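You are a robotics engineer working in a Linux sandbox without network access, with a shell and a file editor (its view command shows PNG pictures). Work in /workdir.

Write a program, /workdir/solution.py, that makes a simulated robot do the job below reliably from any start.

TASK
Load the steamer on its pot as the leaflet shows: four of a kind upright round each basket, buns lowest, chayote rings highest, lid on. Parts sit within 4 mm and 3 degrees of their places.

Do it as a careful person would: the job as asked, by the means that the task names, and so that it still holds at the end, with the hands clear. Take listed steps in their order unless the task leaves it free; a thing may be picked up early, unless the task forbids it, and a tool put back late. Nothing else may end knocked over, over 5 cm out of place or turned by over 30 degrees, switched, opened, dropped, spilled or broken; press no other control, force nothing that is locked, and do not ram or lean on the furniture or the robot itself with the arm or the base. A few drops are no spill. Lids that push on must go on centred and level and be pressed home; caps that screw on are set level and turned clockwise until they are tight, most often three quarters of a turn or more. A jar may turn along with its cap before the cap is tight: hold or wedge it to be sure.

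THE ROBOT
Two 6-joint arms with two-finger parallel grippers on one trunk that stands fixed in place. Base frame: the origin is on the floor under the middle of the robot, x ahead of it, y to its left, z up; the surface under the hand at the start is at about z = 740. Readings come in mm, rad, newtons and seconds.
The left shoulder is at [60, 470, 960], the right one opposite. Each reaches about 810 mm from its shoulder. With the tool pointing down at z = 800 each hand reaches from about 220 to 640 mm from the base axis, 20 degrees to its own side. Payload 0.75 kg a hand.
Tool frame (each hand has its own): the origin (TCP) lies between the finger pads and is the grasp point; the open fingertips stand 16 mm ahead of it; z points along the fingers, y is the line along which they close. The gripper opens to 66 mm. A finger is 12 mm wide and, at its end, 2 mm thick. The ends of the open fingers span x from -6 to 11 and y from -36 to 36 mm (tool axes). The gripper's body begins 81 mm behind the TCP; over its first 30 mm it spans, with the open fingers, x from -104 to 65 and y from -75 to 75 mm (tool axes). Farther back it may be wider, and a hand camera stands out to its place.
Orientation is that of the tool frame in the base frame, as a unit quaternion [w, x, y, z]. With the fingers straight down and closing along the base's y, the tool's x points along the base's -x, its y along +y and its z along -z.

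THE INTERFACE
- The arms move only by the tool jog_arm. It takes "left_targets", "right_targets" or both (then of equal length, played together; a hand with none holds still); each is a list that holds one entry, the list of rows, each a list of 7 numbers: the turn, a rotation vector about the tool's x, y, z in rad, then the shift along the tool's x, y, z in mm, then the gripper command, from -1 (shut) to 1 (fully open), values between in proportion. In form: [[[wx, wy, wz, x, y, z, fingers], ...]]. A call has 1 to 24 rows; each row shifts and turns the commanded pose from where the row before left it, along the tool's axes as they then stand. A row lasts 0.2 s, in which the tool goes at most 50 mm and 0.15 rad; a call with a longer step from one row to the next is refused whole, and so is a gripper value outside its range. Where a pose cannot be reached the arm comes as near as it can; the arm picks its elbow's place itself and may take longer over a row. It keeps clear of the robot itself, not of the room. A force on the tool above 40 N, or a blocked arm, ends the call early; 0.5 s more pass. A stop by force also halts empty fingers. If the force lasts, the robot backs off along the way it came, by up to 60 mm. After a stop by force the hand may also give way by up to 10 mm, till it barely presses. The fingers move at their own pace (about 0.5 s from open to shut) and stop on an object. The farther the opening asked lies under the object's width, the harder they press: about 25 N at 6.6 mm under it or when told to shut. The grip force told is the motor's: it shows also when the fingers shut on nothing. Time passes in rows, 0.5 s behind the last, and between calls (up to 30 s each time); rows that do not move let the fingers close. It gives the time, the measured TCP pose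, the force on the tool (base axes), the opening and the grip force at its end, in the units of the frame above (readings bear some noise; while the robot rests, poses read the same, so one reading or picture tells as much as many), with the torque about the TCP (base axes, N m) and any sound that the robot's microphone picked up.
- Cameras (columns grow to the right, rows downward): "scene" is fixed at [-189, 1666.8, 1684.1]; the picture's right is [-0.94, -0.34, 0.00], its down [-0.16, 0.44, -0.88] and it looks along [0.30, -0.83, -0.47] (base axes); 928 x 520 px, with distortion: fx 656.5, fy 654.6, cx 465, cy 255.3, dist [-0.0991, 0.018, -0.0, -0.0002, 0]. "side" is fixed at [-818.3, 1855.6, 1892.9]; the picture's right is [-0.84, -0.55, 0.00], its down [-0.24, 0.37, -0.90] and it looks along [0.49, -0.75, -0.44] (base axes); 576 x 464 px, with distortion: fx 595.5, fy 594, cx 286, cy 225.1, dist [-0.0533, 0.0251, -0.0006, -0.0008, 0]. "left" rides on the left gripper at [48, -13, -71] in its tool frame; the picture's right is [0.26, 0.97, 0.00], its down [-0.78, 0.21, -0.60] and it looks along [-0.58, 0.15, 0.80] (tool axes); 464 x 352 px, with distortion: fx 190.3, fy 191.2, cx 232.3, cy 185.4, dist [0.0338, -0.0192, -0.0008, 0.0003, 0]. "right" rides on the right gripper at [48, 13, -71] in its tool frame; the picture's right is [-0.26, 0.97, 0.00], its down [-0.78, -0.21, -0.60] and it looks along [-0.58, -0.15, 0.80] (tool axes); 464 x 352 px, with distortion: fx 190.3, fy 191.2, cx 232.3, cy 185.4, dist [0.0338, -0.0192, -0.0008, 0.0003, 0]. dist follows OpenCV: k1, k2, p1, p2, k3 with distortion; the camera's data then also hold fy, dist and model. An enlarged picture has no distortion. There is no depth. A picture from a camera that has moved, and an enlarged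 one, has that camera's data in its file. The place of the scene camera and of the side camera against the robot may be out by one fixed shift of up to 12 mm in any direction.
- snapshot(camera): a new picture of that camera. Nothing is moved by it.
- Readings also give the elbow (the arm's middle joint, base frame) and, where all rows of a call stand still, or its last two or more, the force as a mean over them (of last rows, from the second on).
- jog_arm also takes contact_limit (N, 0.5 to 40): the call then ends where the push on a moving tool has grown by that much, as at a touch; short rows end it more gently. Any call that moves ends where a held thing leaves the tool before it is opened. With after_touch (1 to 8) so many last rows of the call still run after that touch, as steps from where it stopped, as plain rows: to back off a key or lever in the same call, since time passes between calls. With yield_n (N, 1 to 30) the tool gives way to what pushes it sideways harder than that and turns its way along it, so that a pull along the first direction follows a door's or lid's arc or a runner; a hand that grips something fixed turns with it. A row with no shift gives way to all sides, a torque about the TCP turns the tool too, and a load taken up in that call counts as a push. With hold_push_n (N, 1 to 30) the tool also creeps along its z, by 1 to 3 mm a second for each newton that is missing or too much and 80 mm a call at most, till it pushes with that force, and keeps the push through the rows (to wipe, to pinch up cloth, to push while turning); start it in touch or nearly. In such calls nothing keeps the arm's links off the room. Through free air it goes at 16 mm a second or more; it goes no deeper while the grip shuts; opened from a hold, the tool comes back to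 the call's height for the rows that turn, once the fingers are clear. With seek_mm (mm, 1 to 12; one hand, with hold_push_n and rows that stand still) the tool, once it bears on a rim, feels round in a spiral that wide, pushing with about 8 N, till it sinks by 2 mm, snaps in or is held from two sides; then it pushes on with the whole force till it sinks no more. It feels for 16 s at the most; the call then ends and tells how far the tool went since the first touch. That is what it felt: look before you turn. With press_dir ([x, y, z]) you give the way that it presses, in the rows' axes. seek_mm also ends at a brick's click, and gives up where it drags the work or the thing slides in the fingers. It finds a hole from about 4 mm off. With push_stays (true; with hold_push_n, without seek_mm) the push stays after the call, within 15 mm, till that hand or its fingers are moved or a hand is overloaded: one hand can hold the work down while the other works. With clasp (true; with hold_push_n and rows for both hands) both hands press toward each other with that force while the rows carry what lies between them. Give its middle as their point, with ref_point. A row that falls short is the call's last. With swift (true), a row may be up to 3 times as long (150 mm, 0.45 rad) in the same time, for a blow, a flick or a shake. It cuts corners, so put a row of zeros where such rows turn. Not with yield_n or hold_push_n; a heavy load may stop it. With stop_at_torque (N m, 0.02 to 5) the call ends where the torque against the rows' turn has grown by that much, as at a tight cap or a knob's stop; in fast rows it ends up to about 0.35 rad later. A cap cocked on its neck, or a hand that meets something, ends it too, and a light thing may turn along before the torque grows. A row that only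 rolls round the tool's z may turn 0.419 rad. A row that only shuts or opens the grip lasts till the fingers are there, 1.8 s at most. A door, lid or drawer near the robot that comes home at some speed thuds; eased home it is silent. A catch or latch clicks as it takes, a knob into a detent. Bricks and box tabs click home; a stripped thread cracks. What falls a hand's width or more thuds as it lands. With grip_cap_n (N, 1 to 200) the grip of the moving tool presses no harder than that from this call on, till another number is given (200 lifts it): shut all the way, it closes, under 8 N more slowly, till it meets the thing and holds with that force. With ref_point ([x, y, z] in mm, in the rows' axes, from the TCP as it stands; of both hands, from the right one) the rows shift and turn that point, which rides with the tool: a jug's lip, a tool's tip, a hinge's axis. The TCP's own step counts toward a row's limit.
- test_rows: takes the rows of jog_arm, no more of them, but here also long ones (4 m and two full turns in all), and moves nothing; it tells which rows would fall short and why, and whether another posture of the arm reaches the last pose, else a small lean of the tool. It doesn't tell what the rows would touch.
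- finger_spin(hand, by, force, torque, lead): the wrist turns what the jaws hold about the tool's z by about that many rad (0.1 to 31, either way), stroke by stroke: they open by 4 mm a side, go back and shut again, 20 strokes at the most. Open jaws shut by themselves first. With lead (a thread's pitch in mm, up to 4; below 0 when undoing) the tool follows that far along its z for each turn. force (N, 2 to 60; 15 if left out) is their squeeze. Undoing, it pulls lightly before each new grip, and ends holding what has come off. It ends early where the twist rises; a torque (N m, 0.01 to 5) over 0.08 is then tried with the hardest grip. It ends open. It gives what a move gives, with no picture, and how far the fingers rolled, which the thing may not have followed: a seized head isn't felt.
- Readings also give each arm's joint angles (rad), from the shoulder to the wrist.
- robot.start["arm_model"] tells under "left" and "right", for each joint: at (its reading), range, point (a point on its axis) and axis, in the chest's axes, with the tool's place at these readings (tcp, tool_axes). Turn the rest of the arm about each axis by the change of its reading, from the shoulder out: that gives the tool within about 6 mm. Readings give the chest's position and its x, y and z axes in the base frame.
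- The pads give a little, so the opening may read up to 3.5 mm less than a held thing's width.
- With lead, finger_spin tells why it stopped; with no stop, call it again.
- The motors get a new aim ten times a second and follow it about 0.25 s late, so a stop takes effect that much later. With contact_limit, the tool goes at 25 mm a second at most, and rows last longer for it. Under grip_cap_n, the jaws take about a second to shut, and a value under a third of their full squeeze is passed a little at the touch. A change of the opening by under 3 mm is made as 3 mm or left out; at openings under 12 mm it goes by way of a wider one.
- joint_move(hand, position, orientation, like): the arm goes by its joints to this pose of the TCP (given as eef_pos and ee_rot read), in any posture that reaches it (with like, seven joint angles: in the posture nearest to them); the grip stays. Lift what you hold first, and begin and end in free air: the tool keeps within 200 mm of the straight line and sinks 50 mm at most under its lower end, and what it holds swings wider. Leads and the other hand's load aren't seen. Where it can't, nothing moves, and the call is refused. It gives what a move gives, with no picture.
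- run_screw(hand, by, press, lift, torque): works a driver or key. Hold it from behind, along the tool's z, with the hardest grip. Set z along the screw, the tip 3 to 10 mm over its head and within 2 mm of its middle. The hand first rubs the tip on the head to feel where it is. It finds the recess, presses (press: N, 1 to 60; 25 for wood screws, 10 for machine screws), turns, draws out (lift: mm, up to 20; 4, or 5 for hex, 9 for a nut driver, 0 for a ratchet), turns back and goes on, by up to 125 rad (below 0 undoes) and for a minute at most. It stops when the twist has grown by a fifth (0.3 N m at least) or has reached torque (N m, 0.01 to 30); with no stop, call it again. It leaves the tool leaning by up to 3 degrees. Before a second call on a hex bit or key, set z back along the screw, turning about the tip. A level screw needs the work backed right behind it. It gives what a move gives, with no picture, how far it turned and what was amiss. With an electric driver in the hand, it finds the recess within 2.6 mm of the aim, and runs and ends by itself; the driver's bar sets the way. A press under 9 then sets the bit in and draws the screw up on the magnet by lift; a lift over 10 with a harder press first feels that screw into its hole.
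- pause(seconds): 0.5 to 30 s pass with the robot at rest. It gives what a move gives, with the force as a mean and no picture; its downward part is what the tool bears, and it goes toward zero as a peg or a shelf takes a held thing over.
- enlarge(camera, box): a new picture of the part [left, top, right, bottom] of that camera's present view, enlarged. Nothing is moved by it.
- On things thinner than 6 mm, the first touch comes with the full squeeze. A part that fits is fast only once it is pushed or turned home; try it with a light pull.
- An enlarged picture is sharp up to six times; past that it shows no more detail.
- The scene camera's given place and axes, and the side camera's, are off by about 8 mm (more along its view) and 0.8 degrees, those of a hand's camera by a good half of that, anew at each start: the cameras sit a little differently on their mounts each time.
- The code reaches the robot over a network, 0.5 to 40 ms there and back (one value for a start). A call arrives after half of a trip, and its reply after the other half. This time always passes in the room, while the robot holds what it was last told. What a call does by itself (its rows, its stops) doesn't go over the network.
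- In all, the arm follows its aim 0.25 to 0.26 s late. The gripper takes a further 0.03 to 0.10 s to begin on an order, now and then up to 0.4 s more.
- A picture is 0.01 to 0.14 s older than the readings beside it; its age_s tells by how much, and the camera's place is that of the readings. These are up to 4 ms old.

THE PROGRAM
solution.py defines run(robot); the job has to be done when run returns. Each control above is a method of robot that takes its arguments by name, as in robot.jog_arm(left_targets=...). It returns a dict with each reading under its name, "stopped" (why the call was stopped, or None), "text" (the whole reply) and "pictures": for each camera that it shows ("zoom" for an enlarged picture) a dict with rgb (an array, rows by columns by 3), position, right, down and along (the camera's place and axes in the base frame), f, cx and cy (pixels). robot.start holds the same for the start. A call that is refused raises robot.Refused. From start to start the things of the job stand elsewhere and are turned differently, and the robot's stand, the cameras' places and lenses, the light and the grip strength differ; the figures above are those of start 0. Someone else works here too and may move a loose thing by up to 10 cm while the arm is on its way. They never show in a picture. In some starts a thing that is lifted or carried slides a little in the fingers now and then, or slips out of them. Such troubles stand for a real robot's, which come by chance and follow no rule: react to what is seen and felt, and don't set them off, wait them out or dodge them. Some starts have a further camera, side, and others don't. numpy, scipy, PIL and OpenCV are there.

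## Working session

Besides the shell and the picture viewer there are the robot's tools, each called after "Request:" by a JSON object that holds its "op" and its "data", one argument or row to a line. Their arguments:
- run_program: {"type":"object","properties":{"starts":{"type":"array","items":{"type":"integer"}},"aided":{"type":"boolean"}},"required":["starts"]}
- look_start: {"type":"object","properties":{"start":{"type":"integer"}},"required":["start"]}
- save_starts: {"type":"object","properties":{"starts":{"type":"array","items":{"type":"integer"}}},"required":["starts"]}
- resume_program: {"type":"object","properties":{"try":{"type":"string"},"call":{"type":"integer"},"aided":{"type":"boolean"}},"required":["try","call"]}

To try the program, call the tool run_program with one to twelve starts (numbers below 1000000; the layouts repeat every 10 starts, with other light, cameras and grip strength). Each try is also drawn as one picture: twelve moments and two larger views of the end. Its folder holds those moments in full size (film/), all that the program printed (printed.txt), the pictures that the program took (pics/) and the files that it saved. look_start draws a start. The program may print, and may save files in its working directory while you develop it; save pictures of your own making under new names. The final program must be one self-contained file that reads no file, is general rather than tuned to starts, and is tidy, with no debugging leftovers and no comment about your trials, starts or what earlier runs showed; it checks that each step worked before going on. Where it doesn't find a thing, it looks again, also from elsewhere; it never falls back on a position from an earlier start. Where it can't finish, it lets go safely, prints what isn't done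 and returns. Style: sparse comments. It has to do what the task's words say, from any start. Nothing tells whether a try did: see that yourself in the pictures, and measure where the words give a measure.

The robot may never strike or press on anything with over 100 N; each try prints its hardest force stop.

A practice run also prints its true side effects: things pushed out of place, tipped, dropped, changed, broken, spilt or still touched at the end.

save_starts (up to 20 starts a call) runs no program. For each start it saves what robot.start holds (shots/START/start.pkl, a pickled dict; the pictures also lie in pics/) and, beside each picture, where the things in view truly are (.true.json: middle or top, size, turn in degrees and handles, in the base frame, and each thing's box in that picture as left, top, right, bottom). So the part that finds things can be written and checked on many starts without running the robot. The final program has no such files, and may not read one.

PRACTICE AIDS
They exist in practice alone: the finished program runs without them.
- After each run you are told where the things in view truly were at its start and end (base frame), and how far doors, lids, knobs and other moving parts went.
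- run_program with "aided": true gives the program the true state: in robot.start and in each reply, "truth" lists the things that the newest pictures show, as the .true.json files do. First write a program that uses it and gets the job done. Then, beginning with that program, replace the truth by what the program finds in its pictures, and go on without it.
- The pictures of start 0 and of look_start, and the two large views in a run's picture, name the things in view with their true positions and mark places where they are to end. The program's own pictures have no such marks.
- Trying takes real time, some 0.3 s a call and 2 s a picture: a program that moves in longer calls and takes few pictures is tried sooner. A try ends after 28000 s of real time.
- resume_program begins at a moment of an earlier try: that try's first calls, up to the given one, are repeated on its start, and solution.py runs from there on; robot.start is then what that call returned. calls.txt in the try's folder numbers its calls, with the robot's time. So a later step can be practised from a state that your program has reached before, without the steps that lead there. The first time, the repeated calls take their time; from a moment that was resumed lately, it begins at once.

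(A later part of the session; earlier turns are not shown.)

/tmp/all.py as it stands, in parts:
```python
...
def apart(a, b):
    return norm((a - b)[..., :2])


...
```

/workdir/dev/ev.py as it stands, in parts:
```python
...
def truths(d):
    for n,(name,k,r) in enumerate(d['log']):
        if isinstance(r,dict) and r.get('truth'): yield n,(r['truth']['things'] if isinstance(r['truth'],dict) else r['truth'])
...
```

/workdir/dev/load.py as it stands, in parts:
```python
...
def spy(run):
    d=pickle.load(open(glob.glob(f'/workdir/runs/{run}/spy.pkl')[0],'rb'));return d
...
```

Request:
{"op": "run_program", "data": {
  "starts": [125,131,132,133,134,135,136,137,138,139,140,141],
  "aided": true
}}

```text
start 125: the program ran to its end; ended at 1652 s after 885 calls; force stops 0; side effects: none; picture: runs/024_start125/film.png
truly, at the start (base frame, mm): small steamer pot middle [493.0, 39.0, 775.0], turned -173.0 degrees; small bamboo basket middle [398.0, 280.0, 778.0], turned -91.0 degrees; white bun middle [507.0, -159.0, 765.0], turned -1.0 degrees; white bun middle [326.0, -461.0, 755.0], turned -33.0 degrees; white bun middle [623.0, -200.0, 765.0], turned 142.0 degrees; white bun middle [457.0, -429.0, 765.0], turned -151.0 degrees; small bamboo basket middle [564.0, 276.0, 778.0], turned -66.0 degrees; yellow pork dumpling middle [345.0, -343.0, 766.0], turned -171.0 degrees; yellow pork dumpling middle [466.0, -371.0, 766.0], turned 128.0 degrees; yellow pork dumpling middle [332.0, -76.0, 755.0], turned -10.0 degrees; yellow pork dumpling middle [324.0, -280.0, 766.0], turned -169.0 degrees; small bamboo basket middle [402.0, 446.0, 778.0], turned -41.0 degrees; stuffed chayote ring middle [675.0, -264.0, 757.0], turned 91.0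 degrees; stuffed chayote ring middle [345.0, -163.0, 763.0], turned 108.0 degrees; stuffed chayote ring middle [617.0, -424.0, 763.0], turned 95.0 degrees; stuffed chayote ring middle [585.0, -307.0, 763.0], turned -19.0 degrees
truly, at the end (base frame, mm): small steamer pot middle [493.0, 39.0, 775.0], turned -173.0 degrees; small bamboo basket middle [494.0, 37.0, 830.0], turned -173.0 degrees; white bun middle [523.0, 15.0, 829.0], turned 150.0 degrees; white bun middle [464.0, 61.0, 829.0], turned 141.0 degrees; white bun middle [516.0, 67.0, 829.0], turned 101.0 degrees; white bun middle [470.0, 7.0, 829.0], turned -93.0 degrees; small bamboo basket middle [494.0, 37.0, 878.0], turned -172.0 degrees; yellow pork dumpling middle [516.0, 68.0, 878.0], turned 75.0 degrees; yellow pork dumpling middle [471.0, 8.0, 878.0], turned -103.0 degrees; yellow pork dumpling middle [465.0, 60.0, 878.0], turned 56.0 degrees; yellow pork dumpling middle [523.0, 15.0, 878.0], turned -41.0 degrees; small bamboo basket middle [492.0, 38.0, 926.0], turned 8.0 degrees; stuffed chayote ring middle [516.0, 68.0, 923.0], turned 172.0 degrees; stuffed chayote ring middle [522.0, 15.0, 923.0], turned 152.0 degrees; stuffed chayote ring middle [470.0, 9.0, 923.0], turned -146.0 degrees; stuffed chayote ring middle [463.0, 61.0, 923.0], turned -94.0 degrees
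T 261 a bun is not where it was
T 445 the fingers missed a dumpling
T 451 a dumpling has been moved
The steamer is loaded.

start 131: the program ran to its end; ended at 1288 s after 725 calls; force stops 0; side effects: none; picture: runs/024_start131/film.png
truly, at the start (base frame, mm): small steamer pot middle [481.0, 23.0, 775.0], turned -91.0 degrees; small bamboo basket middle [341.0, 272.0, 778.0], turned -95.0 degrees; white bun middle [285.0, -293.0, 765.0], turned 163.0 degrees; white bun middle [329.0, -111.0, 765.0], turned -103.0 degrees; white bun middle [367.0, -305.0, 765.0], turned -165.0 degrees; white bun middle [374.0, -429.0, 765.0], turned 20.0 degrees; small bamboo basket middle [506.0, 259.0, 778.0], turned -70.0 degrees; yellow pork dumpling middle [580.0, -348.0, 766.0], turned 34.0 degrees; yellow pork dumpling middle [447.0, -401.0, 766.0], turned 78.0 degrees; yellow pork dumpling middle [566.0, -262.0, 766.0], turned -92.0 degrees; yellow pork dumpling middle [512.0, -226.0, 766.0], turned -78.0 degrees; small bamboo basket middle [354.0, 437.0, 778.0], turned -45.0 degrees; stuffed chayote ring middle [417.0, -164.0, 763.0], turned -110.0 degrees; stuffed chayote ring middle [342.0, -367.0, 763.0], turned 104.0 degrees; stuffed chayote ring middle [260.0, -379.0, 759.0], turned 135.0 degrees; stuffed chayote ring middle [558.0, -148.0, 763.0], turned 55.0 degrees
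truly, at the end (base frame, mm): small steamer pot middle [481.0, 23.0, 775.0], turned -91.0 degrees; small bamboo basket middle [480.0, 23.0, 830.0], turned 90.0 degrees; white bun middle [453.0, -4.0, 829.0], turned -164.0 degrees; white bun middle [506.0, -4.0, 829.0], turned -66.0 degrees; white bun middle [506.0, 48.0, 829.0], turned -22.0 degrees; white bun middle [455.0, 50.0, 829.0], turned -22.0 degrees; small bamboo basket middle [480.0, 22.0, 878.0], turned -91.0 degrees; yellow pork dumpling middle [455.0, 49.0, 878.0], turned 30.0 degrees; yellow pork dumpling middle [454.0, -4.0, 878.0], turned -12.0 degrees; yellow pork dumpling middle [508.0, 48.0, 878.0], turned 88.0 degrees; yellow pork dumpling middle [507.0, -5.0, 878.0], turned 64.0 degrees; small bamboo basket middle [481.0, 23.0, 926.0], turned 89.0 degrees; stuffed chayote ring middle [456.0, 49.0, 923.0], turned -108.0 degrees; stuffed chayote ring middle [507.0, 47.0, 923.0], turned -83.0 degrees; stuffed chayote ring middle [454.0, -3.0, 923.0], turned 64.0 degrees; stuffed chayote ring middle [506.0, -3.0, 923.0], turned 27.0 degrees
The steamer is loaded.

start 132: the program ran to its end; ended at 1259 s after 720 calls; force stops 0; side effects: none; picture: runs/024_start132/film.png
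truly, at the start (base frame, mm): small steamer pot middle [508.0, 93.0, 775.0], turned -107.0 degrees; small bamboo basket middle [380.0, 347.0, 778.0], turned -93.0 degrees; white bun middle [430.0, -92.0, 765.0], turned -92.0 degrees; white bun middle [331.0, -317.0, 765.0], turned 137.0 degrees; white bun middle [627.0, -209.0, 765.0], turned 148.0 degrees; white bun middle [365.0, -392.0, 759.0], turned -112.0 degrees; small bamboo basket middle [546.0, 339.0, 778.0], turned -68.0 degrees; yellow pork dumpling middle [335.0, -255.0, 766.0], turned 37.0 degrees; yellow pork dumpling middle [457.0, -365.0, 766.0], turned 83.0 degrees; yellow pork dumpling middle [431.0, -217.0, 766.0], turned 102.0 degrees; yellow pork dumpling middle [541.0, -198.0, 766.0], turned 34.0 degrees; small bamboo basket middle [347.0, 514.0, 778.0], turned 86.0 degrees; stuffed chayote ring middle [652.0, -288.0, 758.0], turned -57.0 degrees; stuffed chayote ring middle [324.0, -189.0, 763.0], turned 45.0 degrees; stuffed chayote ring middle [552.0, -335.0, 763.0], turned 97.0 degrees; stuffed chayote ring middle [483.0, -90.0, 763.0], turned 79.0 degrees
truly, at the end (base frame, mm): small steamer pot middle [508.0, 93.0, 775.0], turned -107.0 degrees; small bamboo basket middle [508.0, 94.0, 830.0], turned 73.0 degrees; white bun middle [524.0, 60.0, 829.0], turned -96.0 degrees; white bun middle [490.0, 125.0, 829.0], turned 68.0 degrees; white bun middle [540.0, 111.0, 829.0], turned -121.0 degrees; white bun middle [475.0, 77.0, 829.0], turned -64.0 degrees; small bamboo basket middle [507.0, 94.0, 878.0], turned -106.0 degrees; yellow pork dumpling middle [475.0, 76.0, 878.0], turned -10.0 degrees; yellow pork dumpling middle [489.0, 126.0, 878.0], turned 23.0 degrees; yellow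 pork dumpling middle [525.0, 63.0, 878.0], turned -146.0 degrees; yellow pork dumpling middle [540.0, 112.0, 878.0], turned 94.0 degrees; small bamboo basket middle [508.0, 95.0, 926.0], turned -106.0 degrees; stuffed chayote ring middle [489.0, 128.0, 923.0], turned -92.0 degrees; stuffed chayote ring middle [525.0, 63.0, 923.0], turned 66.0 degrees; stuffed chayote ring middle [541.0, 113.0, 923.0], turned -116.0 degrees; stuffed chayote ring middle [476.0, 76.0, 923.0], turned 112.0 degrees
The steamer is loaded.

start 133: the program ran to its end; ended at 1317 s after 772 calls; force stops 0; side effects: none; picture: runs/024_start133/film.png
truly, at the start (base frame, mm): small steamer pot middle [554.0, 121.0, 775.0], turned -88.0 degrees; small bamboo basket middle [441.0, 363.0, 778.0], turned -93.0 degrees; white bun middle [430.0, -171.0, 765.0], turned 2.0 degrees; white bun middle [494.0, -362.0, 755.0], turned 121.0 degrees; white bun middle [381.0, -310.0, 765.0], turned -86.0 degrees; white bun middle [437.0, -60.0, 765.0], turned 100.0 degrees; small bamboo basket middle [607.0, 355.0, 778.0], turned -68.0 degrees; yellow pork dumpling middle [334.0, -154.0, 755.0], turned -93.0 degrees; yellow pork dumpling middle [675.0, -93.0, 766.0], turned 75.0 degrees; yellow pork dumpling middle [574.0, -257.0, 766.0], turned 137.0 degrees; yellow pork dumpling middle [397.0, -1.0, 756.0], turned -97.0 degrees; small bamboo basket middle [438.0, 597.0, 778.0], turned 177.0 degrees; stuffed chayote ring middle [511.0, -282.0, 763.0], turned -133.0 degrees; stuffed chayote ring middle [528.0, -182.0, 763.0], turned -102.0 degrees; stuffed chayote ring middle [686.0, -199.0, 763.0], turned 76.0 degrees; stuffed chayote ring middle [644.0, -301.0, 763.0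], turned 155.0 degrees
truly, at the end (base frame, mm): small steamer pot middle [554.0, 121.0, 775.0], turned -88.0 degrees; small bamboo basket middle [554.0, 122.0, 830.0], turned -87.0 degrees; white bun middle [528.0, 95.0, 829.0], turned 178.0 degrees; white bun middle [527.0, 146.0, 829.0], turned -92.0 degrees; white bun middle [580.0, 149.0, 829.0], turned -179.0 degrees; white bun middle [581.0, 95.0, 829.0], turned 115.0 degrees; small bamboo basket middle [554.0, 121.0, 878.0], turned -87.0 degrees; yellow pork dumpling middle [528.0, 95.0, 878.0], turned 80.0 degrees; yellow pork dumpling middle [527.0, 147.0, 878.0], turned -64.0 degrees; yellow pork dumpling middle [579.0, 148.0, 878.0], turned -14.0 degrees; yellow pork dumpling middle [581.0, 96.0, 878.0], turned -56.0 degrees; small bamboo basket middle [556.0, 122.0, 926.0], turned -88.0 degrees; stuffed chayote ring middle [530.0, 95.0, 923.0], turned 54.0 degrees; stuffed chayote ring middle [528.0, 147.0, 923.0], turned -97.0 degrees; stuffed chayote ring middle [582.0, 97.0, 923.0], turned 145.0 degrees; woven steamer lid middle [557.0, 121.0, 970.0], turned 92.0 degrees
T 137 the place for putting food down is taken
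T 661 the right arm was stopped in row 7 (right hand): the held thing left the tool; the command
A chayote has slipped out of the right hand.
The steamer is loaded.

start 134: the program ran to its end; ended at 1230 s after 708 calls; force stops 0; side effects: none; picture: runs/024_start134/film.png
truly, at the start (base frame, mm): small steamer pot middle [481.0, 135.0, 775.0], turned 76.0 degrees; small bamboo basket middle [351.0, 384.0, 778.0], turned -92.0 degrees; white bun middle [292.0, -116.0, 765.0], turned 166.0 degrees; white bun middle [281.0, -46.0, 765.0], turned -158.0 degrees; white bun middle [323.0, -175.0, 765.0], turned 37.0 degrees; white bun middle [630.0, -95.0, 753.0], turned 115.0 degrees; small bamboo basket middle [517.0, 379.0, 778.0], turned -67.0 degrees; yellow pork dumpling middle [447.0, -21.0, 766.0], turned 92.0 degrees; yellow pork dumpling middle [284.0, -252.0, 766.0], turned 152.0 degrees; yellow pork dumpling middle [497.0, -375.0, 755.0], turned -174.0 degrees; yellow pork dumpling middle [523.0, -165.0, 766.0], turned 77.0 degrees; small bamboo basket middle [356.0, 550.0, 778.0], turned -42.0 degrees; stuffed chayote ring middle [420.0, -105.0, 763.0], turned 104.0 degrees; stuffed chayote ring middle [355.0, -291.0, 763.0], turned -93.0 degrees; stuffed chayote ring middle [610.0, -216.0, 753.0], turned 74.0 degrees; stuffed chayote ring middle [425.0, -176.0, 763.0], turned 172.0 degrees
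truly, at the end (base frame, mm): small steamer pot middle [481.0, 135.0, 775.0], turned 76.0 degrees; small bamboo basket middle [481.0, 135.0, 830.0], turned 76.0 degrees; white bun middle [500.0, 105.0, 829.0], turned -179.0 degrees; white bun middle [512.0, 153.0, 829.0], turned 32.0 degrees; white bun middle [462.0, 166.0, 829.0], turned -74.0 degrees; white bun middle [449.0, 116.0, 829.0], turned -145.0 degrees; small bamboo basket middle [480.0, 136.0, 878.0], turned 77.0 degrees; yellow pork dumpling middle [499.0, 104.0, 878.0], turned 29.0 degrees; yellow pork dumpling middle [462.0, 166.0, 878.0], turned 92.0 degrees; yellow pork dumpling middle [513.0, 155.0, 878.0], turned -161.0 degrees; yellow pork dumpling middle [449.0, 116.0, 878.0], turned 106.0 degrees; small bamboo basket middle [480.0, 135.0, 926.0], turned -104.0 degrees; stuffed chayote ring middle [501.0, 104.0, 923.0], turned 114.0 degrees; stuffed chayote ring middle [461.0, 167.0, 923.0], turned -152.0 degrees; stuffed chayote ring middle [450.0, 115.0, 923.0], turned -155.0 degrees; stuffed chayote ring middle [512.0, 155.0, 923.0], turned -34.0 degrees
The steamer is loaded.

start 135: the program ran to its end; ended at 1597 s after 872 calls; force stops 0; side effects: none; picture: runs/024_start135/film.png
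truly, at the start (base frame, mm): small steamer pot middle [493.0, 39.0, 775.0], turned -173.0 degrees; small bamboo basket middle [398.0, 280.0, 778.0], turned -91.0 degrees; white bun middle [507.0, -159.0, 765.0], turned -1.0 degrees; white bun middle [326.0, -461.0, 755.0], turned -33.0 degrees; white bun middle [623.0, -200.0, 765.0], turned 142.0 degrees; white bun middle [457.0, -429.0, 765.0], turned -151.0 degrees; small bamboo basket middle [564.0, 276.0, 778.0], turned -66.0 degrees; yellow pork dumpling middle [345.0, -343.0, 766.0], turned -171.0 degrees; yellow pork dumpling middle [466.0, -371.0, 766.0], turned 128.0 degrees; yellow pork dumpling middle [332.0, -76.0, 755.0], turned -10.0 degrees; yellow pork dumpling middle [324.0, -280.0, 766.0], turned -169.0 degrees; small bamboo basket middle [402.0, 446.0, 778.0], turned -41.0 degrees; stuffed chayote ring middle [675.0, -264.0, 757.0], turned 91.0 degrees; stuffed chayote ring middle [345.0, -163.0, 763.0], turned 108.0 degrees; stuffed chayote ring middle [617.0, -424.0, 763.0], turned 95.0 degrees; stuffed chayote ring middle [585.0, -307.0, 763.0], turned -19.0 degrees
truly, at the end (base frame, mm): small steamer pot middle [493.0, 39.0, 775.0], turned -173.0 degrees; small bamboo basket middle [493.0, 37.0, 830.0], turned -173.0 degrees; white bun middle [522.0, 15.0, 829.0], turned 172.0 degrees; white bun middle [464.0, 59.0, 829.0], turned -76.0 degrees; white bun middle [518.0, 67.0, 829.0], turned 123.0 degrees; white bun middle [470.0, 8.0, 829.0], turned 69.0 degrees; small bamboo basket middle [493.0, 37.0, 878.0], turned -172.0 degrees; yellow pork dumpling middle [517.0, 67.0, 878.0], turned 64.0 degrees; yellow pork dumpling middle [470.0, 9.0, 878.0], turned -106.0 degrees;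 yellow pork dumpling middle [462.0, 60.0, 878.0], turned -19.0 degrees; yellow pork dumpling middle [522.0, 15.0, 878.0], turned 22.0 degrees; small bamboo basket middle [493.0, 37.0, 926.0], turned 9.0 degrees; stuffed chayote ring middle [517.0, 66.0, 923.0], turned 176.0 degrees; stuffed chayote ring middle [463.0, 60.0, 923.0], turned 162.0 degrees; stuffed chayote ring middle [470.0, 7.0, 923.0], turned -134.0 degrees; stuffed chayote ring middle [522.0, 15.0, 923.0], turned -160.0 degrees
T 156 a bun did not get down into the basket
T 252 a bun is not where it was
The steamer is loaded.

start 136: the program ran to its end; ended at 1039 s after 605 calls; force stops 0; side effects: none; picture: runs/024_start136/film.png
truly, at the start (base frame, mm): small steamer pot middle [542.0, -19.0, 775.0], turned -90.0 degrees; small bamboo basket middle [387.0, 203.0, 778.0], turned -88.0 degrees; white bun middle [650.0, -438.0, 765.0], turned 86.0 degrees; white bun middle [370.0, -254.0, 765.0], turned 1.0 degrees; white bun middle [488.0, -381.0, 765.0], turned -137.0 degrees; white bun middle [543.0, -474.0, 765.0], turned 61.0 degrees; small bamboo basket middle [553.0, 208.0, 778.0], turned -63.0 degrees; yellow pork dumpling middle [332.0, -142.0, 755.0], turned 6.0 degrees; yellow pork dumpling middle [551.0, -390.0, 766.0], turned -19.0 degrees; yellow pork dumpling middle [434.0, -219.0, 766.0], turned 30.0 degrees; yellow pork dumpling middle [615.0, -529.0, 755.0], turned -5.0 degrees; small bamboo basket middle [352.0, 378.0, 778.0], turned 88.0 degrees; stuffed chayote ring middle [627.0, -356.0, 763.0], turned 58.0 degrees; stuffed chayote ring middle [337.0, -469.0, 763.0], turned 26.0 degrees; stuffed chayote ring middle [520.0, -181.0, 763.0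], turned 75.0 degrees; stuffed chayote ring middle [629.0, -214.0, 763.0], turned -159.0 degrees
truly, at the end (base frame, mm): small steamer pot middle [508.0, -39.0, 775.0], turned -93.0 degrees; small bamboo basket middle [507.0, -39.0, 830.0], turned 87.0 degrees; white bun middle [534.0, -14.0, 829.0], turned -120.0 degrees; white bun middle [480.0, -12.0, 829.0], turned -48.0 degrees; white bun middle [531.0, -67.0, 829.0], turned 161.0 degrees; white bun middle [478.0, -66.0, 829.0], turned 101.0 degrees; small bamboo basket middle [509.0, -38.0, 878.0], turned -93.0 degrees; yellow pork dumpling middle [480.0, -64.0, 878.0], turned -130.0 degrees; yellow pork dumpling middle [485.0, -11.0, 878.0], turned -145.0 degrees; yellow pork dumpling middle [536.0, -13.0, 878.0], turned 132.0 degrees; yellow pork dumpling middle [533.0, -66.0, 878.0], turned -53.0 degrees; small bamboo basket middle [508.0, -38.0, 926.0], turned -94.0 degrees; stuffed chayote ring middle [533.0, -65.0, 923.0], turned 114.0 degrees; stuffed chayote ring middle [483.0, -11.0, 923.0], turned -64.0 degrees; stuffed chayote ring middle [482.0, -62.0, 923.0], turned -35.0 degrees; stuffed chayote ring middle [535.0, -12.0, 923.0], turned -101.0 degrees
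T 129 a bun is not where it was
T 133 a bun has been moved
T 241 the hand did not get down to a bun
The steamer is loaded.

start 137: the program ran to its end; ended at 486 s after 226 calls; force stops 0; side effects: none; picture: runs/024_start137/film.png
truly, at the start (base frame, mm): small steamer pot middle [389.0, 103.0, 775.0], turned -6.0 degrees; small bamboo basket middle [351.0, 358.0, 778.0], turned -94.0 degrees; white bun middle [313.0, -24.0, 765.0], turned -179.0 degrees; white bun middle [586.0, -45.0, 765.0], turned -167.0 degrees; white bun middle [375.0, -389.0, 753.0], turned -63.0 degrees; white bun middle [254.0, -181.0, 755.0], turned -139.0 degrees; small bamboo basket middle [516.0, 345.0, 778.0], turned -69.0 degrees; yellow pork dumpling middle [367.0, -173.0, 766.0], turned 28.0 degrees; yellow pork dumpling middle [420.0, -81.0, 766.0], turned 126.0 degrees; yellow pork dumpling middle [633.0, -153.0, 755.0], turned 85.0 degrees; yellow pork dumpling middle [432.0, -326.0, 766.0], turned -92.0 degrees; small bamboo basket middle [363.0, 523.0, 778.0], turned -44.0 degrees; stuffed chayote ring middle [299.0, -108.0, 763.0], turned 33.0 degrees; stuffed chayote ring middle [234.0, -344.0, 757.0], turned -94.0 degrees; stuffed chayote ring middle [462.0, -216.0, 763.0], turned -20.0 degrees; stuffed chayote ring middle [571.0, -328.0, 763.0], turned -31.0 degrees
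truly, at the end (base frame, mm): small steamer pot middle [389.0, 103.0, 775.0], turned -6.0 degrees; small bamboo basket middle [389.0, 104.0, 830.0], turned -5.0 degrees; white bun middle [414.0, 73.0, 829.0], turned 120.0 degrees; white bun middle [275.0, 84.0, 755.0], turned -109.0 degrees; white bun middle [375.0, -389.0, 753.0], turned -63.0 degrees; white bun middle [366.0, 132.0, 829.0], turned -160.0 degrees; small bamboo basket middle [516.0, 345.0, 778.0], turned -69.0 degrees; yellow pork dumpling middle [367.0, -173.0, 766.0], turned 28.0 degrees; yellow pork dumpling middle [420.0, -81.0, 766.0], turned 126.0 degrees; yellow pork dumpling middle [633.0, -153.0, 755.0], turned 85.0 degrees; yellow pork dumpling middle [432.0, -326.0, 766.0], turned -92.0 degrees; small bamboo basket middle [363.0, 523.0, 778.0], turned -44.0 degrees; stuffed chayote ring middle [299.0, -108.0, 763.0], turned 33.0 degrees; stuffed chayote ring middle [462.0, -216.0, 763.0], turned -20.0 degrees; stuffed chayote ring middle [571.0, -328.0, 763.0], turned -31.0 degrees; woven steamer lid middle [529.0, 511.0, 774.0], turned -94.0 degrees
T 194 a bun is not where it was
T 197 a bun has been moved
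T 200 no grip was found for a bun
T 204 no grip was found for a bun
T 208 no grip was found for a bun
T 213 no grip was found for a bun
T 217 no grip was found for a bun
T 221 no grip was found for a bun
T 225 no grip was found for a bun
Stopped because no grip was found for a bun. Not done: set four buns round it; put on the basket for the dumplings; set four dumplings round it; put on the basket for the chayotes; set four chayotes round it; put on the lid.

start 138: the program ran to its end; ended at 1335 s after 752 calls; force stops 0; side effects: none; picture: runs/024_start138/film.png
truly, at the start (base frame, mm): small steamer pot middle [474.0, 22.0, 775.0], turned -3.0 degrees; small bamboo basket middle [397.0, 238.0, 778.0], turned -96.0 degrees; white bun middle [494.0, -510.0, 755.0], turned 111.0 degrees; white bun middle [405.0, -328.0, 765.0], turned 174.0 degrees; white bun middle [339.0, -359.0, 765.0], turned -155.0 degrees; white bun middle [482.0, -395.0, 765.0], turned -47.0 degrees; small bamboo basket middle [562.0, 219.0, 778.0], turned -71.0 degrees; yellow pork dumpling middle [627.0, -246.0, 766.0], turned -131.0 degrees; yellow pork dumpling middle [562.0, -346.0, 766.0], turned -10.0 degrees; yellow pork dumpling middle [546.0, -529.0, 755.0], turned 176.0 degrees; yellow pork dumpling middle [305.0, -226.0, 756.0], turned -75.0 degrees; small bamboo basket middle [415.0, 403.0, 778.0], turned -46.0 degrees; stuffed chayote ring middle [614.0, -178.0, 763.0], turned -172.0 degrees; stuffed chayote ring middle [518.0, -232.0, 763.0], turned -179.0 degrees; stuffed chayote ring middle [308.0, -419.0, 759.0], turned -160.0 degrees; stuffed chayote ring middle [323.0, -503.0, 759.0], turned -162.0 degrees
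truly, at the end (base frame, mm): small steamer pot middle [474.0, 22.0, 775.0], turned -3.0 degrees; small bamboo basket middle [473.0, 20.0, 830.0], turned 177.0 degrees; white bun middle [448.0, 47.0, 829.0], turned 63.0 degrees; white bun middle [497.0, -7.0, 829.0], turned -123.0 degrees; white bun middle [500.0, 45.0, 829.0], turned 37.0 degrees; small bamboo basket middle [532.0, 157.0, 808.0], turned -139.0 degrees; yellow pork dumpling middle [501.0, 45.0, 878.0], turned -116.0 degrees; yellow pork dumpling middle [447.0, -5.0, 878.0], turned 97.0 degrees; yellow pork dumpling middle [446.0, 48.0, 878.0], turned -34.0 degrees; yellow pork dumpling middle [496.0, -6.0, 878.0], turned 66.0 degrees; small bamboo basket middle [473.0, 21.0, 878.0], turned 176.0 degrees; stuffed chayote ring middle [614.0, -178.0, 763.0], turned -172.0 degrees; stuffed chayote ring middle [518.0, -232.0, 763.0], turned -179.0 degrees; stuffed chayote ring middle [308.0, -419.0, 759.0], turned -160.0 degrees; stuffed chayote ring middle [323.0, -503.0, 759.0], turned -161.0 degrees; woven steamer lid middle [580.0, 384.0, 774.0], turned -96.0 degrees
T 287 the left arm was stopped in row 16 (left hand): the held thing left the tool; the commande
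A basket has slipped out of the left hand.
T 294 a basket has been moved
T 300 a basket is not where it was
T 556 not all the food was seen upright in the basket
T 568 a basket is not where it was
T 607 a basket is not where it was
T 630 a basket is not where it was
T 688 no basket was found
T 748 no basket was found
Stopped because no basket was found. Not done: put on the basket for the chayotes; set four chayotes round it; put on the lid.

start 139: the program ran to its end; ended at 1073 s after 598 calls; force stops 0; side effects: none; picture: runs/024_start139/film.png
truly, at the start (base frame, mm): small steamer pot middle [481.0, -34.0, 775.0], turned 9.0 degrees; small bamboo basket middle [381.0, 214.0, 778.0], turned -93.0 degrees; white bun middle [292.0, -443.0, 759.0], turned 94.0 degrees; white bun middle [505.0, -493.0, 765.0], turned 9.0 degrees; white bun middle [402.0, -239.0, 765.0], turned 96.0 degrees; white bun middle [402.0, -483.0, 765.0], turned 174.0 degrees; small bamboo basket middle [547.0, 206.0, 778.0], turned -68.0 degrees; yellow pork dumpling middle [638.0, -251.0, 766.0], turned -70.0 degrees; yellow pork dumpling middle [668.0, -442.0, 755.0], turned -88.0 degrees; yellow pork dumpling middle [341.0, -503.0, 756.0], turned 160.0 degrees; yellow pork dumpling middle [489.0, -411.0, 766.0], turned -168.0 degrees; small bamboo basket middle [356.0, 455.0, 775.0], turned 3.0 degrees; stuffed chayote ring middle [652.0, -312.0, 759.0], turned 108.0 degrees; stuffed chayote ring middle [553.0, -261.0, 763.0], turned -93.0 degrees; stuffed chayote ring middle [419.0, -342.0, 763.0], turned -103.0 degrees; stuffed chayote ring middle [589.0, -495.0, 763.0], turned -177.0 degrees
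truly, at the end (base frame, mm): small steamer pot middle [481.0, -34.0, 775.0], turned 9.0 degrees; small bamboo basket middle [481.0, -34.0, 830.0], turned -172.0 degrees; white bun middle [459.0, -64.0, 829.0], turned 62.0 degrees; white bun middle [503.0, -4.0, 829.0], turned -47.0 degrees; white bun middle [451.0, -13.0, 829.0], turned 105.0 degrees; small bamboo basket middle [479.0, -35.0, 878.0], turned 9.0 degrees; yellow pork dumpling middle [500.0, -4.0, 878.0], turned 28.0 degrees; yellow pork dumpling middle [458.0, -66.0, 878.0], turned -124.0 degrees; yellow pork dumpling middle [510.0, -55.0, 878.0], turned -17.0 degrees; small bamboo basket middle [479.0, -34.0, 926.0], turned -171.0 degrees; stuffed chayote ring middle [449.0, -13.0, 923.0], turned -177.0 degrees; stuffed chayote ring middle [458.0, -62.0, 923.0], turned -39.0 degrees; stuffed chayote ring middle [501.0, -4.0, 923.0], turned 112.0 degrees; stuffed chayote ring middle [509.0, -57.0, 923.0], turned -67.0 degrees; woven steamer lid middle [480.0, -33.0, 970.0], turned -82.0 degrees; black board middle [476.0, -335.0, 745.0], turned -95.0 degrees
The steamer is loaded.

start 140: the program ran to its end; ended at 1303 s after 733 calls; force stops 0; side effects: none; picture: runs/024_start140/film.png
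truly, at the start (base frame, mm): small steamer pot middle [466.0, 77.0, 775.0], turned -11.0 degrees; small bamboo basket middle [334.0, 336.0, 778.0], turned -91.0 degrees; white bun middle [497.0, -170.0, 765.0], turned -8.0 degrees; white bun middle [281.0, -222.0, 765.0], turned 173.0 degrees; white bun middle [612.0, -219.0, 755.0], turned 43.0 degrees; white bun middle [439.0, -378.0, 765.0], turned 111.0 degrees; small bamboo basket middle [500.0, 333.0, 778.0], turned -66.0 degrees; yellow pork dumpling middle [570.0, -282.0, 766.0], turned 102.0 degrees; yellow pork dumpling middle [488.0, -292.0, 766.0], turned 87.0 degrees; yellow pork dumpling middle [351.0, -378.0, 766.0], turned 96.0 degrees; yellow pork dumpling middle [536.0, -364.0, 766.0], turned -62.0 degrees; small bamboo basket middle [336.0, 502.0, 778.0], turned -41.0 degrees; stuffed chayote ring middle [464.0, -73.0, 763.0], turned 30.0 degrees; stuffed chayote ring middle [284.0, -98.0, 763.0], turned -69.0 degrees; stuffed chayote ring middle [343.0, -181.0, 763.0], turned -39.0 degrees; stuffed chayote ring middle [278.0, -407.0, 758.0], turned 35.0 degrees
truly, at the end (base frame, mm): small steamer pot middle [466.0, 77.0, 775.0], turned -11.0 degrees; small bamboo basket middle [465.0, 78.0, 830.0], turned -11.0 degrees; white bun middle [445.0, 108.0, 829.0], turned -82.0 degrees; white bun middle [496.0, 98.0, 829.0], turned 76.0 degrees; white bun middle [434.0, 56.0, 829.0], turned -39.0 degrees; small bamboo basket middle [465.0, 77.0, 878.0], turned 169.0 degrees; yellow pork dumpling middle [444.0, 108.0, 878.0], turned 50.0 degrees; yellow pork dumpling middle [485.0, 48.0, 878.0], turned 92.0 degrees; yellow pork dumpling middle [496.0, 99.0, 878.0], turned -47.0 degrees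; yellow pork dumpling middle [435.0, 56.0, 878.0], turned -33.0 degrees; small bamboo basket middle [465.0, 77.0, 926.0], turned -11.0 degrees; stuffed chayote ring middle [434.0, 56.0, 923.0], turned 104.0 degrees; stuffed chayote ring middle [496.0, 98.0, 923.0], turned 86.0 degrees; stuffed chayote ring middle [486.0, 47.0, 923.0], turned -67.0 degrees; stuffed chayote ring middle [446.0, 108.0, 923.0], turned 176.0 degrees; woven steamer lid middle [467.0, 78.0, 970.0], turned -10.0 degrees
T 245 a bun has been moved
The steamer is loaded.

start 141: the program ran to its end; ended at 1321 s after 752 calls; force stops 0; side effects: none; picture: runs/024_start141/film.png
truly, at the start (base frame, mm): small steamer pot middle [481.0, 23.0, 775.0], turned -91.0 degrees; small bamboo basket middle [341.0, 272.0, 778.0], turned -95.0 degrees; white bun middle [285.0, -293.0, 765.0], turned 163.0 degrees; white bun middle [329.0, -111.0, 765.0], turned -103.0 degrees; white bun middle [367.0, -305.0, 765.0], turned -165.0 degrees; white bun middle [374.0, -429.0, 765.0], turned 20.0 degrees; small bamboo basket middle [506.0, 259.0, 778.0], turned -70.0 degrees; yellow pork dumpling middle [580.0, -348.0, 766.0], turned 34.0 degrees; yellow pork dumpling middle [447.0, -401.0, 766.0], turned 78.0 degrees; yellow pork dumpling middle [566.0, -262.0, 766.0], turned -92.0 degrees; yellow pork dumpling middle [512.0, -226.0, 766.0], turned -78.0 degrees; small bamboo basket middle [354.0, 437.0, 778.0], turned -45.0 degrees; stuffed chayote ring middle [417.0, -164.0, 763.0], turned -110.0 degrees; stuffed chayote ring middle [342.0, -367.0, 763.0], turned 104.0 degrees; stuffed chayote ring middle [260.0, -379.0, 759.0], turned 135.0 degrees; stuffed chayote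 ring middle [558.0, -148.0, 763.0], turned 55.0 degrees
truly, at the end (base frame, mm): small steamer pot middle [481.0, 23.0, 775.0], turned -91.0 degrees; small bamboo basket middle [481.0, 22.0, 830.0], turned 90.0 degrees; white bun middle [508.0, 49.0, 829.0], turned -54.0 degrees; white bun middle [508.0, -4.0, 829.0], turned -71.0 degrees; white bun middle [455.0, -4.0, 829.0], turned 67.0 degrees; white bun middle [456.0, 49.0, 829.0], turned -60.0 degrees; small bamboo basket middle [480.0, 23.0, 878.0], turned 93.0 degrees; yellow pork dumpling middle [454.0, 50.0, 878.0], turned 29.0 degrees; yellow pork dumpling middle [507.0, 50.0, 878.0], turned -104.0 degrees; yellow pork dumpling middle [453.0, -2.0, 878.0], turned -31.0 degrees; yellow pork dumpling middle [507.0, -4.0, 878.0], turned 62.0 degrees; small bamboo basket middle [479.0, 22.0, 926.0], turned 90.0 degrees; stuffed chayote ring middle [454.0, 50.0, 923.0], turned -109.0 degrees; stuffed chayote ring middle [506.0, 49.0, 923.0], turned -91.0 degrees; stuffed chayote ring middle [505.0, -4.0, 923.0], turned 22.0 degrees; woven steamer lid middle [480.0, 23.0, 970.0], turned -90.0 degrees
The steamer is loaded.
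```

```bash
cd /workdir; cat dev/ev.py; python3 dev/ev.py '024_*' | cut -c1-200; cat /tmp/z9.py
```

```text
exec(open('/workdir/dev/show.py').read().split("if __name__")[0])
def truths(d):
    for n,(name,k,r) in enumerate(d['log']):
        if isinstance(r,dict) and r.get('truth'): yield n,(r['truth']['things'] if isinstance(r['truth'],dict) else r['truth'])
def final(d):
    st={};pot=None
    for n,tt in truths(d):
        pot=next((t for t in tt if 'pot' in t['name']),pot)
        if not pot: continue
        for t in tt:
            c=np.array(t['centre'],float);off=c-pot['centre']
            if 'pot' in t['name'] or norm(off[:2])>60: continue
            if 'basket' in t['name'] or 'lid' in t['name']:
                if min(abs(c[2]-z) for z in(830,878,926,970))<2: st['B%d'%round((c[2]-782)/48)]=(off[:2],wrap(t['yaw']-pot['yaw'],90))
            elif min(abs(c[2]-z) for z in(829,878,923))<2:
                S=37*heading(np.radians(pot['yaw'])+degrees(45,315,90))[:,:2];i=norm(S-off[:2]).argmin();st['F%d%d'%(round((c[2]-782)/48),i)]=(off[:2]-S[i],0)
    return st
if __name__=='__main__':
  for run in sorted(sum([glob.glob('/workdir/runs/'+a) for a in sys.argv[1:]],[])):
    run=run.split('/')[-1];d=spy(run);st=final(d);bel={};off=np.zeros(2);lv=0;last={}
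    for i,n in enumerate(d['notes']):
        last[n[1]]=n
        if n[1]=='done' and not (i+1<len(d['notes']) and d['notes'][i+1][1]=='T'):
            lv+=1;w=last['watch'];off=off+(w[3]['at']-w[4]['at'])[:2];bel['B%d'%lv]=(off,n[5])
    print(run,' | '.join('%s true %s %+.0f bel %s %+.1f'%(k,st[k][0].astype(int) if k in st else '?',st[k][1] if k in st else 0,bel[k][0].round(1),bel[k][1]) for k in bel))
    print('      food',*['%.1f'%norm(v[0]) for k,v in sorted(st.items()) if k[0]=='F'])
024_start125 B1 true [ 1 -2] +0 bel [ 0.1 -0.2] -0.3 | B2 true [ 1 -2] +1 bel [-0.  -0.6] +0.1 | B3 true [-1 -1] +1 bel [-1.1 -0.3] -0.1 | B4 true ? +0 bel [ 0.6 -0.2] -0.4
      food 2.9 1.5 1.2 0.8 2.0 1.5 0.3 2.1 0.9 1.2 0.3 1.1
024_start131 B1 true [-1  0] +1 bel [-0.4  0.3] -0.0 | B2 true [-1 -1] +0 bel [-0.2 -0.8] +0.2 | B3 true [0 0] +0 bel [-0.  -0.5] +0.2 | B4 true ? +0 bel [0.4 0.1] -0.2
      food 0.8 1.8 0.5 1.9 1.4 0.8 0.7 1.4 0.9 1.8 0.9 0.5
024_start132 B1 true [0 1] +0 bel [0.2 0.6] -0.0 | B2 true [-1  1] +1 bel [-0.7  1.1] +0.3 | B3 true [0 2] +1 bel [0.9 1.7] +0.5 | B4 true ? +0 bel [-1.1 -0.3] +0.4
      food 1.4 0.9 0.9 1.4 2.7 1.8 1.7 0.5 2.7 2.7 2.8 0.8
024_start133 B1 true [0 1] +1 bel [0.1 0.5] -0.0 | B2 true [0 0] +1 bel [-0.2 -0.2] +0.6 | B3 true [2 1] +0 bel [ 1.5 -0.3] +0.8 | B4 true ? +0 bel [ 1.5 -1.2] +0.0
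      food 0.8 1.2 0.2 1.3 0.2 0.2 0.8 1.3 1.6 2.9 1.3 1.6
024_start134 B1 true [0 0] +0 bel [-0.7 -0.7] +0.0 | B2 true [-1  1] +1 bel [-1.6 -0.1] +0.3 | B3 true [-1  0] +0 bel [-1.2 -1.2] +0.1 | B4 true [-12  16] +0 bel [-0.3  0.5] -0.2
      food 0.7 0.3 1.7 1.3 0.7 0.3 1.3 1.0 1.0 1.2 1.2 1.2
024_start135 B1 true [ 0 -2] +0 bel [-0.  -0.8] -0.4 | B2 true [ 0 -2] +1 bel [ 0.7 -1. ] +0.4 | B3 true [ 0 -2] +2 bel [ 0.3 -1.5] +1.2 | B4 true [-9 12] +3 bel [-0.3 -1.3] +0.2
      food 1.9 1.2 2.5 2.8 0.9 1.2 1.7 2.6 2.9 1.2 2.5 2.0
024_start136 B1 true [-1  0] +0 bel [-0.9  0.1] -0.1 | B2 true [1 1] +0 bel [ 0.9 -0.4] +0.1 | B3 true [0 1] -1 bel [-0.4 -0.6] -0.2 | B4 true ? +0 bel [-0.1  1.1] +0.0
      food 1.8 1.5 3.3 3.4 0.6 1.3 1.8 0.6 1.5 2.3 0.6 2.3
024_start137 B1 true [0 1] +1 bel [0.3 1.6] +1.3
      food 0.4 2.1
024_start138 B1 true [-1 -2] +0 bel [-0.1  0.4] +0.0 | B2 true [-1 -1] -1 bel [-0.5  0.3] +0.1
      food 2.3 2.8 2.7 2.3 1.8 3.6 2.3 2.8
024_start139 B1 true [0 0] -1 bel [0.2 0.3] +0.1 | B2 true [-2 -1] +0 bel [-1.1 -1.1] -0.0 | B3 true [-2  0] +0 bel [-1.2 -0.3] +0.1 | B4 true ? +0 bel [ 0.1 -0.5] -0.0
      food 0.3 0.8 0.3 1.0 2.7 3.2 2.4 1.2 1.7 2.2 2.3 2.3
024_start140 B1 true [-1  1] +0 bel [-0.9  0.8] +0.1 | B2 true [-1  0] +0 bel [-1.2 -0.1] -0.4 | B3 true [-1  0] +0 bel [-0.7 -0.3] +0.1 | B4 true ? +0 bel [ 0.8 -0.4] +0.0
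      food 0.7 0.4 1.4 1.8 1.5 1.3 0.4 2.4 0.7 0.8 1.4 1.0
024_start141 B1 true [ 0 -1] +1 bel [ 0.9 -1.1] +1.1 | B2 true [-1  0] +4 bel [-0.4  0.4] +0.2 | B3 true [-2 -1] +1 bel [-0.5 -0.6] -0.3 | B4 true ? +0 bel [ 0.6 -1.1] -0.0
      food 1.4 0.5 0.9 1.4 0.5 1.4 1.4 1.6 1.7 1.6 1.4 1.9
exec(open('/workdir/dev/ev.py').read().split("if __name__=='__main__':\n  for run")[0])
run,a,b,word=sys.argv[1],int(sys.argv[2]),int(sys.argv[3]),sys.argv[4]
d=spy(run);tr=dict(truths(d))
for i in range(a,b):
    name,k,r=d['log'][i]
    s=''
    if isinstance(r,dict):
        for side in('left','right'):
            if side+'_targets' in k or k.get('hand')==side: s+='%s %s w%.1f F%s %s'%(side[0],np.round(r[side+'_eef_pos']),r[side+'_gripper_width'],r[side+'_ft_force'],r.get('stopped') or '')
    print(i,name,s,[(t['centre'],t['yaw'],t['tilt']) for t in tr.get(i,[]) if word in t['name'] and (len(sys.argv)<6 or t['centre'][2]>float(sys.argv[5]))])
```

```bash
cd /workdir && cat > /tmp/m5.py <<'EOF'
exec(open('/workdir/dev/ev.py').read().split("if __name__=='__main__':\n  for run")[0])
for run in sys.argv[2:]:
    d=spy(run);last=None;z=int(sys.argv[1])
    for n,tt in truths(d):
        for t in tt:
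            if 'basket' in t['name'] and abs(t['centre'][2]-z)<1.5 and apart(np.array(t['centre']),np.array([481,23,0]))<15:
                cur=(t['centre'],t['yaw'],t['tilt'])
                if cur!=last: print(run,n,cur);last=cur
EOF
python3 /tmp/m5.py 878 024_start141 023_start121; python3 dev/show.py 024_start141 | grep -n -E "plan|watch|align|over |in \[|done|own|step" | sed -n 12,40p | cut -c1-200
```

```text
024_start141 332 ([480.0, 23.0, 878.0], 93.0, 0)
023_start121 307 ([481.0, 23.0, 878.0], 92.0, 0)
14:110 step [-0.76  0.68 -1.04] [3.00, -3.50, -0.20]
15:112 step [-0.    0.14 -1.1 ] [3.20, -3.70, -1.00]
16:113 watch bas[486.6  32.1 863.6] y-90.2 t1.9 bas[486.6  30.1 866.3] y-91.4 t1.3 pot[485.7  33.8 810.6] y89.9 t0.0
17:113 in [ 1.28 -2.45  7.73] [-0.93 -1.4  -1.33] 1.34
18:115 watch bas[486.2  30.8 881.7] y-90.1 t2.4 bas[486.5  30.6 881. ] y-89.9 t1.9 pot[485.7  33.8 810.6] y89.9 t0.0
19:121 watch bas[486.7  32.8 872.5] y-90.1 t1.9 bas[486.7  32.9 872.8] y-90.2 t1.7 pot[485.7  33.8 810.6] y89.9 t0.0
20:121 over [ 0.5   0.69 14.25] [-0.6  -0.57 -0.1 ]
21:125 step [ 1.49 -0.78  1.76] [-0.90, 1.30, -0.70]
22:128 step [-1.31  0.18 -0.32] [0.70, -1.50, 1.90]
23:129 watch bas[487.   32.8 862.9] y-90.1 t0.9 bas[486.8  32.9 863.5] y-90.1 t1.7 pot[485.7  33.8 810.6] y89.9 t0.0
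24:129 in [1.19 0.7  4.97] [-0.57 -1.17  0.03] 1.66
25:132 watch bas[486.8  32.9 863.5] y-90.1 t1.7 bas[486.6  32.7 858.2] y-89.0 t0.5 pot[485.7  33.8 810.6] y89.9 t0.0
26:132 done basket [ 0.88 -1.13 -0.32] 0.45 1.12
29:141 hover left bun[ 335.7 -103.6  763.7] y0.0 t0.0 bun[ 336.4 -103.4  763.9] y0.0 t0.0
30:144 down [ 0.96 -0.26  0.22]
37:156 hover left bun[514.9   5.7 828.7] y0.0 t0.0 bun[514.4   6.  828.7] y0.0 t0.0
38:159 down [-0.32  0.26 -0.84]
46:173 hover right bun[ 295.  -286.4  764.4] y0.0 t0.0 bun[ 294.4 -285.3  764.4] y0.0 t0.0
47:176 down [-0.14  0.7  -0.73]
53:195 hover left bun[285.7   0.3 753.2] y0.0 t0.0 bun[285.6   0.3 753.6] y0.0 t0.0
54:198 down [-0.51  0.12 -0.64]
63:218 hover right bun[ 376.2 -296.4  762.4] y0.0 t0.0 bun[ 376.  -295.9  762.6] y0.0 t0.0
64:221 down [-1.15 -0.33 -1.11]
69:240 hover left bun[286.    2.6 754.5] y0.0 t0.0 bun[284.9   1.5 754.5] y0.0 t0.0
70:243 down [-0.23  0.98 -0.7 ]
78:259 hover right bun[ 384.2 -419.3  763. ] y0.0 t0.0 bun[ 385.1 -419.5  763.2] y0.0 t0.0
79:263 down [0.67 0.74 0.35]
85:282 hover left bun[286.    2.1 754. ] y0.0 t0.0 bun[285.6   2.1 754.1] y0.0 t0.0
86:285 down [ 0.12  1.18 -1.35]
```

```bash
cd /workdir && python3 dev/show.py 024_start141 296 335 | cut -c1-200; python3 /tmp/z9.py 024_start141 312 334 basket 820 | cut -c1-220;  python3 dev/show.py 023_start121 280 310 | cut -c1-200
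```

```text
298 left bun[461.   59.8 829. ] y0.0 t0.0 False [0.53 0.4  0.07]
300 check [1.23, 1.30, 1.10, 1.77] bun[513.3   7.7 828.2] y0.0 t0.0 bun[512.4  59.8 828.3] y0.0 t0.0 bun[460.6   6.9 828.4] y0.0 t0.0 bun[461.7  59.6 828.4] y0.0 t0.0
302 plan basket 5.79 5.79 1.88 grip[ 68.  24. -11.][ 0.06 -0.16 -0.98]
307 hover left bas[507.1 270.6 805.6] y-68.3 t0.2 bas[507.3 271.3 805.8] y-68.6 t0.2
309 down [-0.33  0.24 -2.84]
310 shut basket 5.30
315 rim2 [-0.05 -0.14 -0.05]
317 watch bas[474.2  44.8 949.8] y89.8 t2.8 bas[473.4  48.3 947.6] y92.7 t6.3 bas[486.5  33.  858.3] y-89.0 t0.0
318 align -3.76
320 watch bas[487.6  32.2 925.9] y89.8 t3.0 bas[489.1  29.7 926.3] y87.4 t1.5 bas[486.5  33.  858.3] y-89.0 t0.0
322 watch bas[486.9  31.5 926.1] y89.7 t2.6 bas[487.1  31.6 926.2] y89.7 t2.6 bas[486.5  33.  858.3] y-89.0 t0.0
325 watch bas[487.7  31.3 920.6] y90.1 t2.2 bas[487.5  31.3 920.8] y90.0 t2.2 bas[486.5  33.  858.3] y-89.0 t0.0
325 over [ 0.4  -0.36 14.48] [-0.25 -0.08  0.2 ]
327 step [ 0.16 -0.02 -0.78] [1.80, -2.30, 0.60]
331 step [ 1.82 -1.31  3.47] [-2.70, 4.10, -1.20]
332 watch bas[485.4  32.9 906.8] y89.9 t2.4 bas[485.6  33.3 907.2] y90.0 t1.7 bas[486.5  33.  858.3] y-89.0 t0.0
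332 in [-1.31  1.13  0.87] [-0.76 -0.21  0.18] 1.74
335 watch bas[485.6  33.3 907.2] y90.0 t1.7 bas[485.2  34.6 905.3] y90.1 t0.6 bas[486.5  33.  858.3] y-89.0 t0.0
335 done basket [-0.83  0.96 -1.04] 0.65 0.22
312 jog_arm l [463. 183. 955.] w5.3 F[7.0, -4.7, -0.4]  [([481.0, 22.0, 830.0], 90.0, 0), ([398.0, 158.0, 933.0], 5.0, 11)]
313 jog_arm l [351. 200. 946.] w5.3 F[4.4, -3.9, -1.2]  [([481.0, 22.0, 830.0], 90.0, 0), ([378.0, 134.0, 921.0], 89.0, 3)]
314 enlarge  [([481.0, 22.0, 830.0], 90.0, 0), ([378.0, 134.0, 921.0], 89.0, 3)]
315 jog_arm l [444. 102. 946.] w5.3 F[-5.0, 5.8, -2.1]  [([481.0, 22.0, 830.0], 90.0, 0), ([469.0, 37.0, 921.0], 89.0, 4)]
316 enlarge  [([481.0, 22.0, 830.0], 90.0, 0), ([469.0, 37.0, 921.0], 89.0, 4)]
317 snapshot  [([481.0, 22.0, 830.0], 90.0, 0), ([469.0, 37.0, 921.0], 89.0, 4)]
318 jog_arm l [457.  86. 920.] w5.3 F[-4.9, 6.2, -2.3]  [([481.0, 22.0, 830.0], 90.0, 0), ([484.0, 19.0, 899.0], 90.0, 2)]
319 enlarge  [([481.0, 22.0, 830.0], 90.0, 0), ([484.0, 19.0, 899.0], 90.0, 2)]
320 jog_arm l [452.  87. 922.] w5.3 F[-6.3, 6.3, -0.9]  [([481.0, 22.0, 830.0], 90.0, 0), ([481.0, 22.0, 899.0], 92.0, 2)]
321 enlarge  [([481.0, 22.0, 830.0], 90.0, 0), ([481.0, 22.0, 899.0], 92.0, 2)]
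322 jog_arm l [453.  85. 922.] w5.3 F[2.3, -1.2, 0.4]  [([481.0, 22.0, 830.0], 90.0, 0), ([483.0, 20.0, 899.0], 93.0, 2)]
323 jog_arm l [452.  86. 916.] w5.3 F[2.0, -2.3, 0.2]  [([481.0, 22.0, 830.0], 90.0, 0), ([482.0, 21.0, 893.0], 93.0, 2)]
324 enlarge  [([481.0, 22.0, 830.0], 90.0, 0), ([482.0, 21.0, 893.0], 93.0, 2)]
325 jog_arm l [452.  86. 912.] w5.3 F[2.0, -1.9, 0.9]  [([481.0, 22.0, 830.0], 90.0, 0), ([481.0, 21.0, 889.0], 93.0, 2)]
326 jog_arm l [452.  86. 912.] w5.3 F[1.8, -2.3, 0.6]  [([481.0, 22.0, 830.0], 90.0, 0), ([481.0, 21.0, 888.0], 93.0, 2)]
327 jog_arm l [452.  86. 911.] w5.3 F[1.4, -0.8, 1.2]  [([481.0, 22.0, 830.0], 90.0, 0), ([482.0, 21.0, 887.0], 92.0, 2)]
328 jog_arm l [453.  86. 908.] w5.3 F[0.9, -1.4, 0.5]  [([481.0, 22.0, 830.0], 90.0, 0), ([482.0, 21.0, 885.0], 92.0, 1)]
329 jog_arm l [452.  88. 903.] w5.3 F[3.5, -1.8, 1.2]  [([481.0, 22.0, 830.0], 90.0, 0), ([481.0, 22.0, 880.0], 92.0, 1)]
330 jog_arm l [450.  88. 902.] w5.3 F[-2.7, 4.1, -1.2]  [([481.0, 22.0, 830.0], 90.0, 0), ([480.0, 23.0, 880.0], 93.0, 1)]
331 enlarge  [([481.0, 22.0, 830.0], 90.0, 0), ([480.0, 23.0, 880.0], 93.0, 1)]
332 jog_arm l [450.  88. 903.] w22.3 F[-4.9, 5.4, -1.5]  [([481.0, 22.0, 830.0], 90.0, 0), ([480.0, 23.0, 878.0], 93.0, 0)]
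333 jog_arm l [450.  88. 948.] w22.3 F[-0.8, 0.7, -2.5]  [([481.0, 22.0, 830.0], 90.0, 0), ([480.0, 23.0, 878.0], 93.0, 0)]
284 hover left bas[507.9 269.7 806.4] y-68.5 t0.2 bas[507.9 270.6 806.6] y-68.7 t0.1
286 down [-0.73  0.47 -3.02]
287 shut basket 5.30
292 rim2 [ 0.05 -0.07 -0.16]
294 watch bas[473.7  43.  950.7] y90.8 t2.8 bas[474.   45.9 948. ] y92.6 t4.8 bas[485.9  33.1 857.9] y-89.3 t0.0
295 align -1.29
297 watch bas[487.5  29.5 926.3] y90.7 t2.2 bas[487.6  27.5 927.2] y89.6 t1.3 bas[485.9  33.1 857.9] y-89.3 t0.0
299 watch bas[486.2  30.5 924.5] y90.6 t2.6 bas[486.4  30.8 924.5] y90.6 t2.7 bas[485.9  33.1 857.9] y-89.3 t0.0
302 watch bas[486.8  31.5 918.8] y91.0 t2.6 bas[487.1  31.5 918.7] y91.0 t2.7 bas[485.9  33.1 857.9] y-89.3 t0.0
302 over [ 0.28  0.51 12.88] [ 0.24 -0.13  0.18]
303 step [-0.01 -0.68  0.63] [2.80, -3.10, -0.40]
306 step [-0.18 -0.37  0.45] [0.70, 0.50, 1.60]
307 watch bas[486.8  31.6 909.4] y90.9 t2.4 bas[486.7  31.7 909.4] y90.8 t2.5 bas[485.9  33.1 857.9] y-89.3 t0.0
307 in [0.04 0.68 3.59] [ 0.15 -0.31  0.01] 2.51
310 watch bas[486.7  31.7 909.4] y90.8 t2.5 bas[486.3  33.8 905.3] y90.8 t0.4 bas[485.9  33.1 857.9] y-89.3 t0.0
310 done basket [ 0.46  0.43 -0.53] 0.40 -0.03
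```

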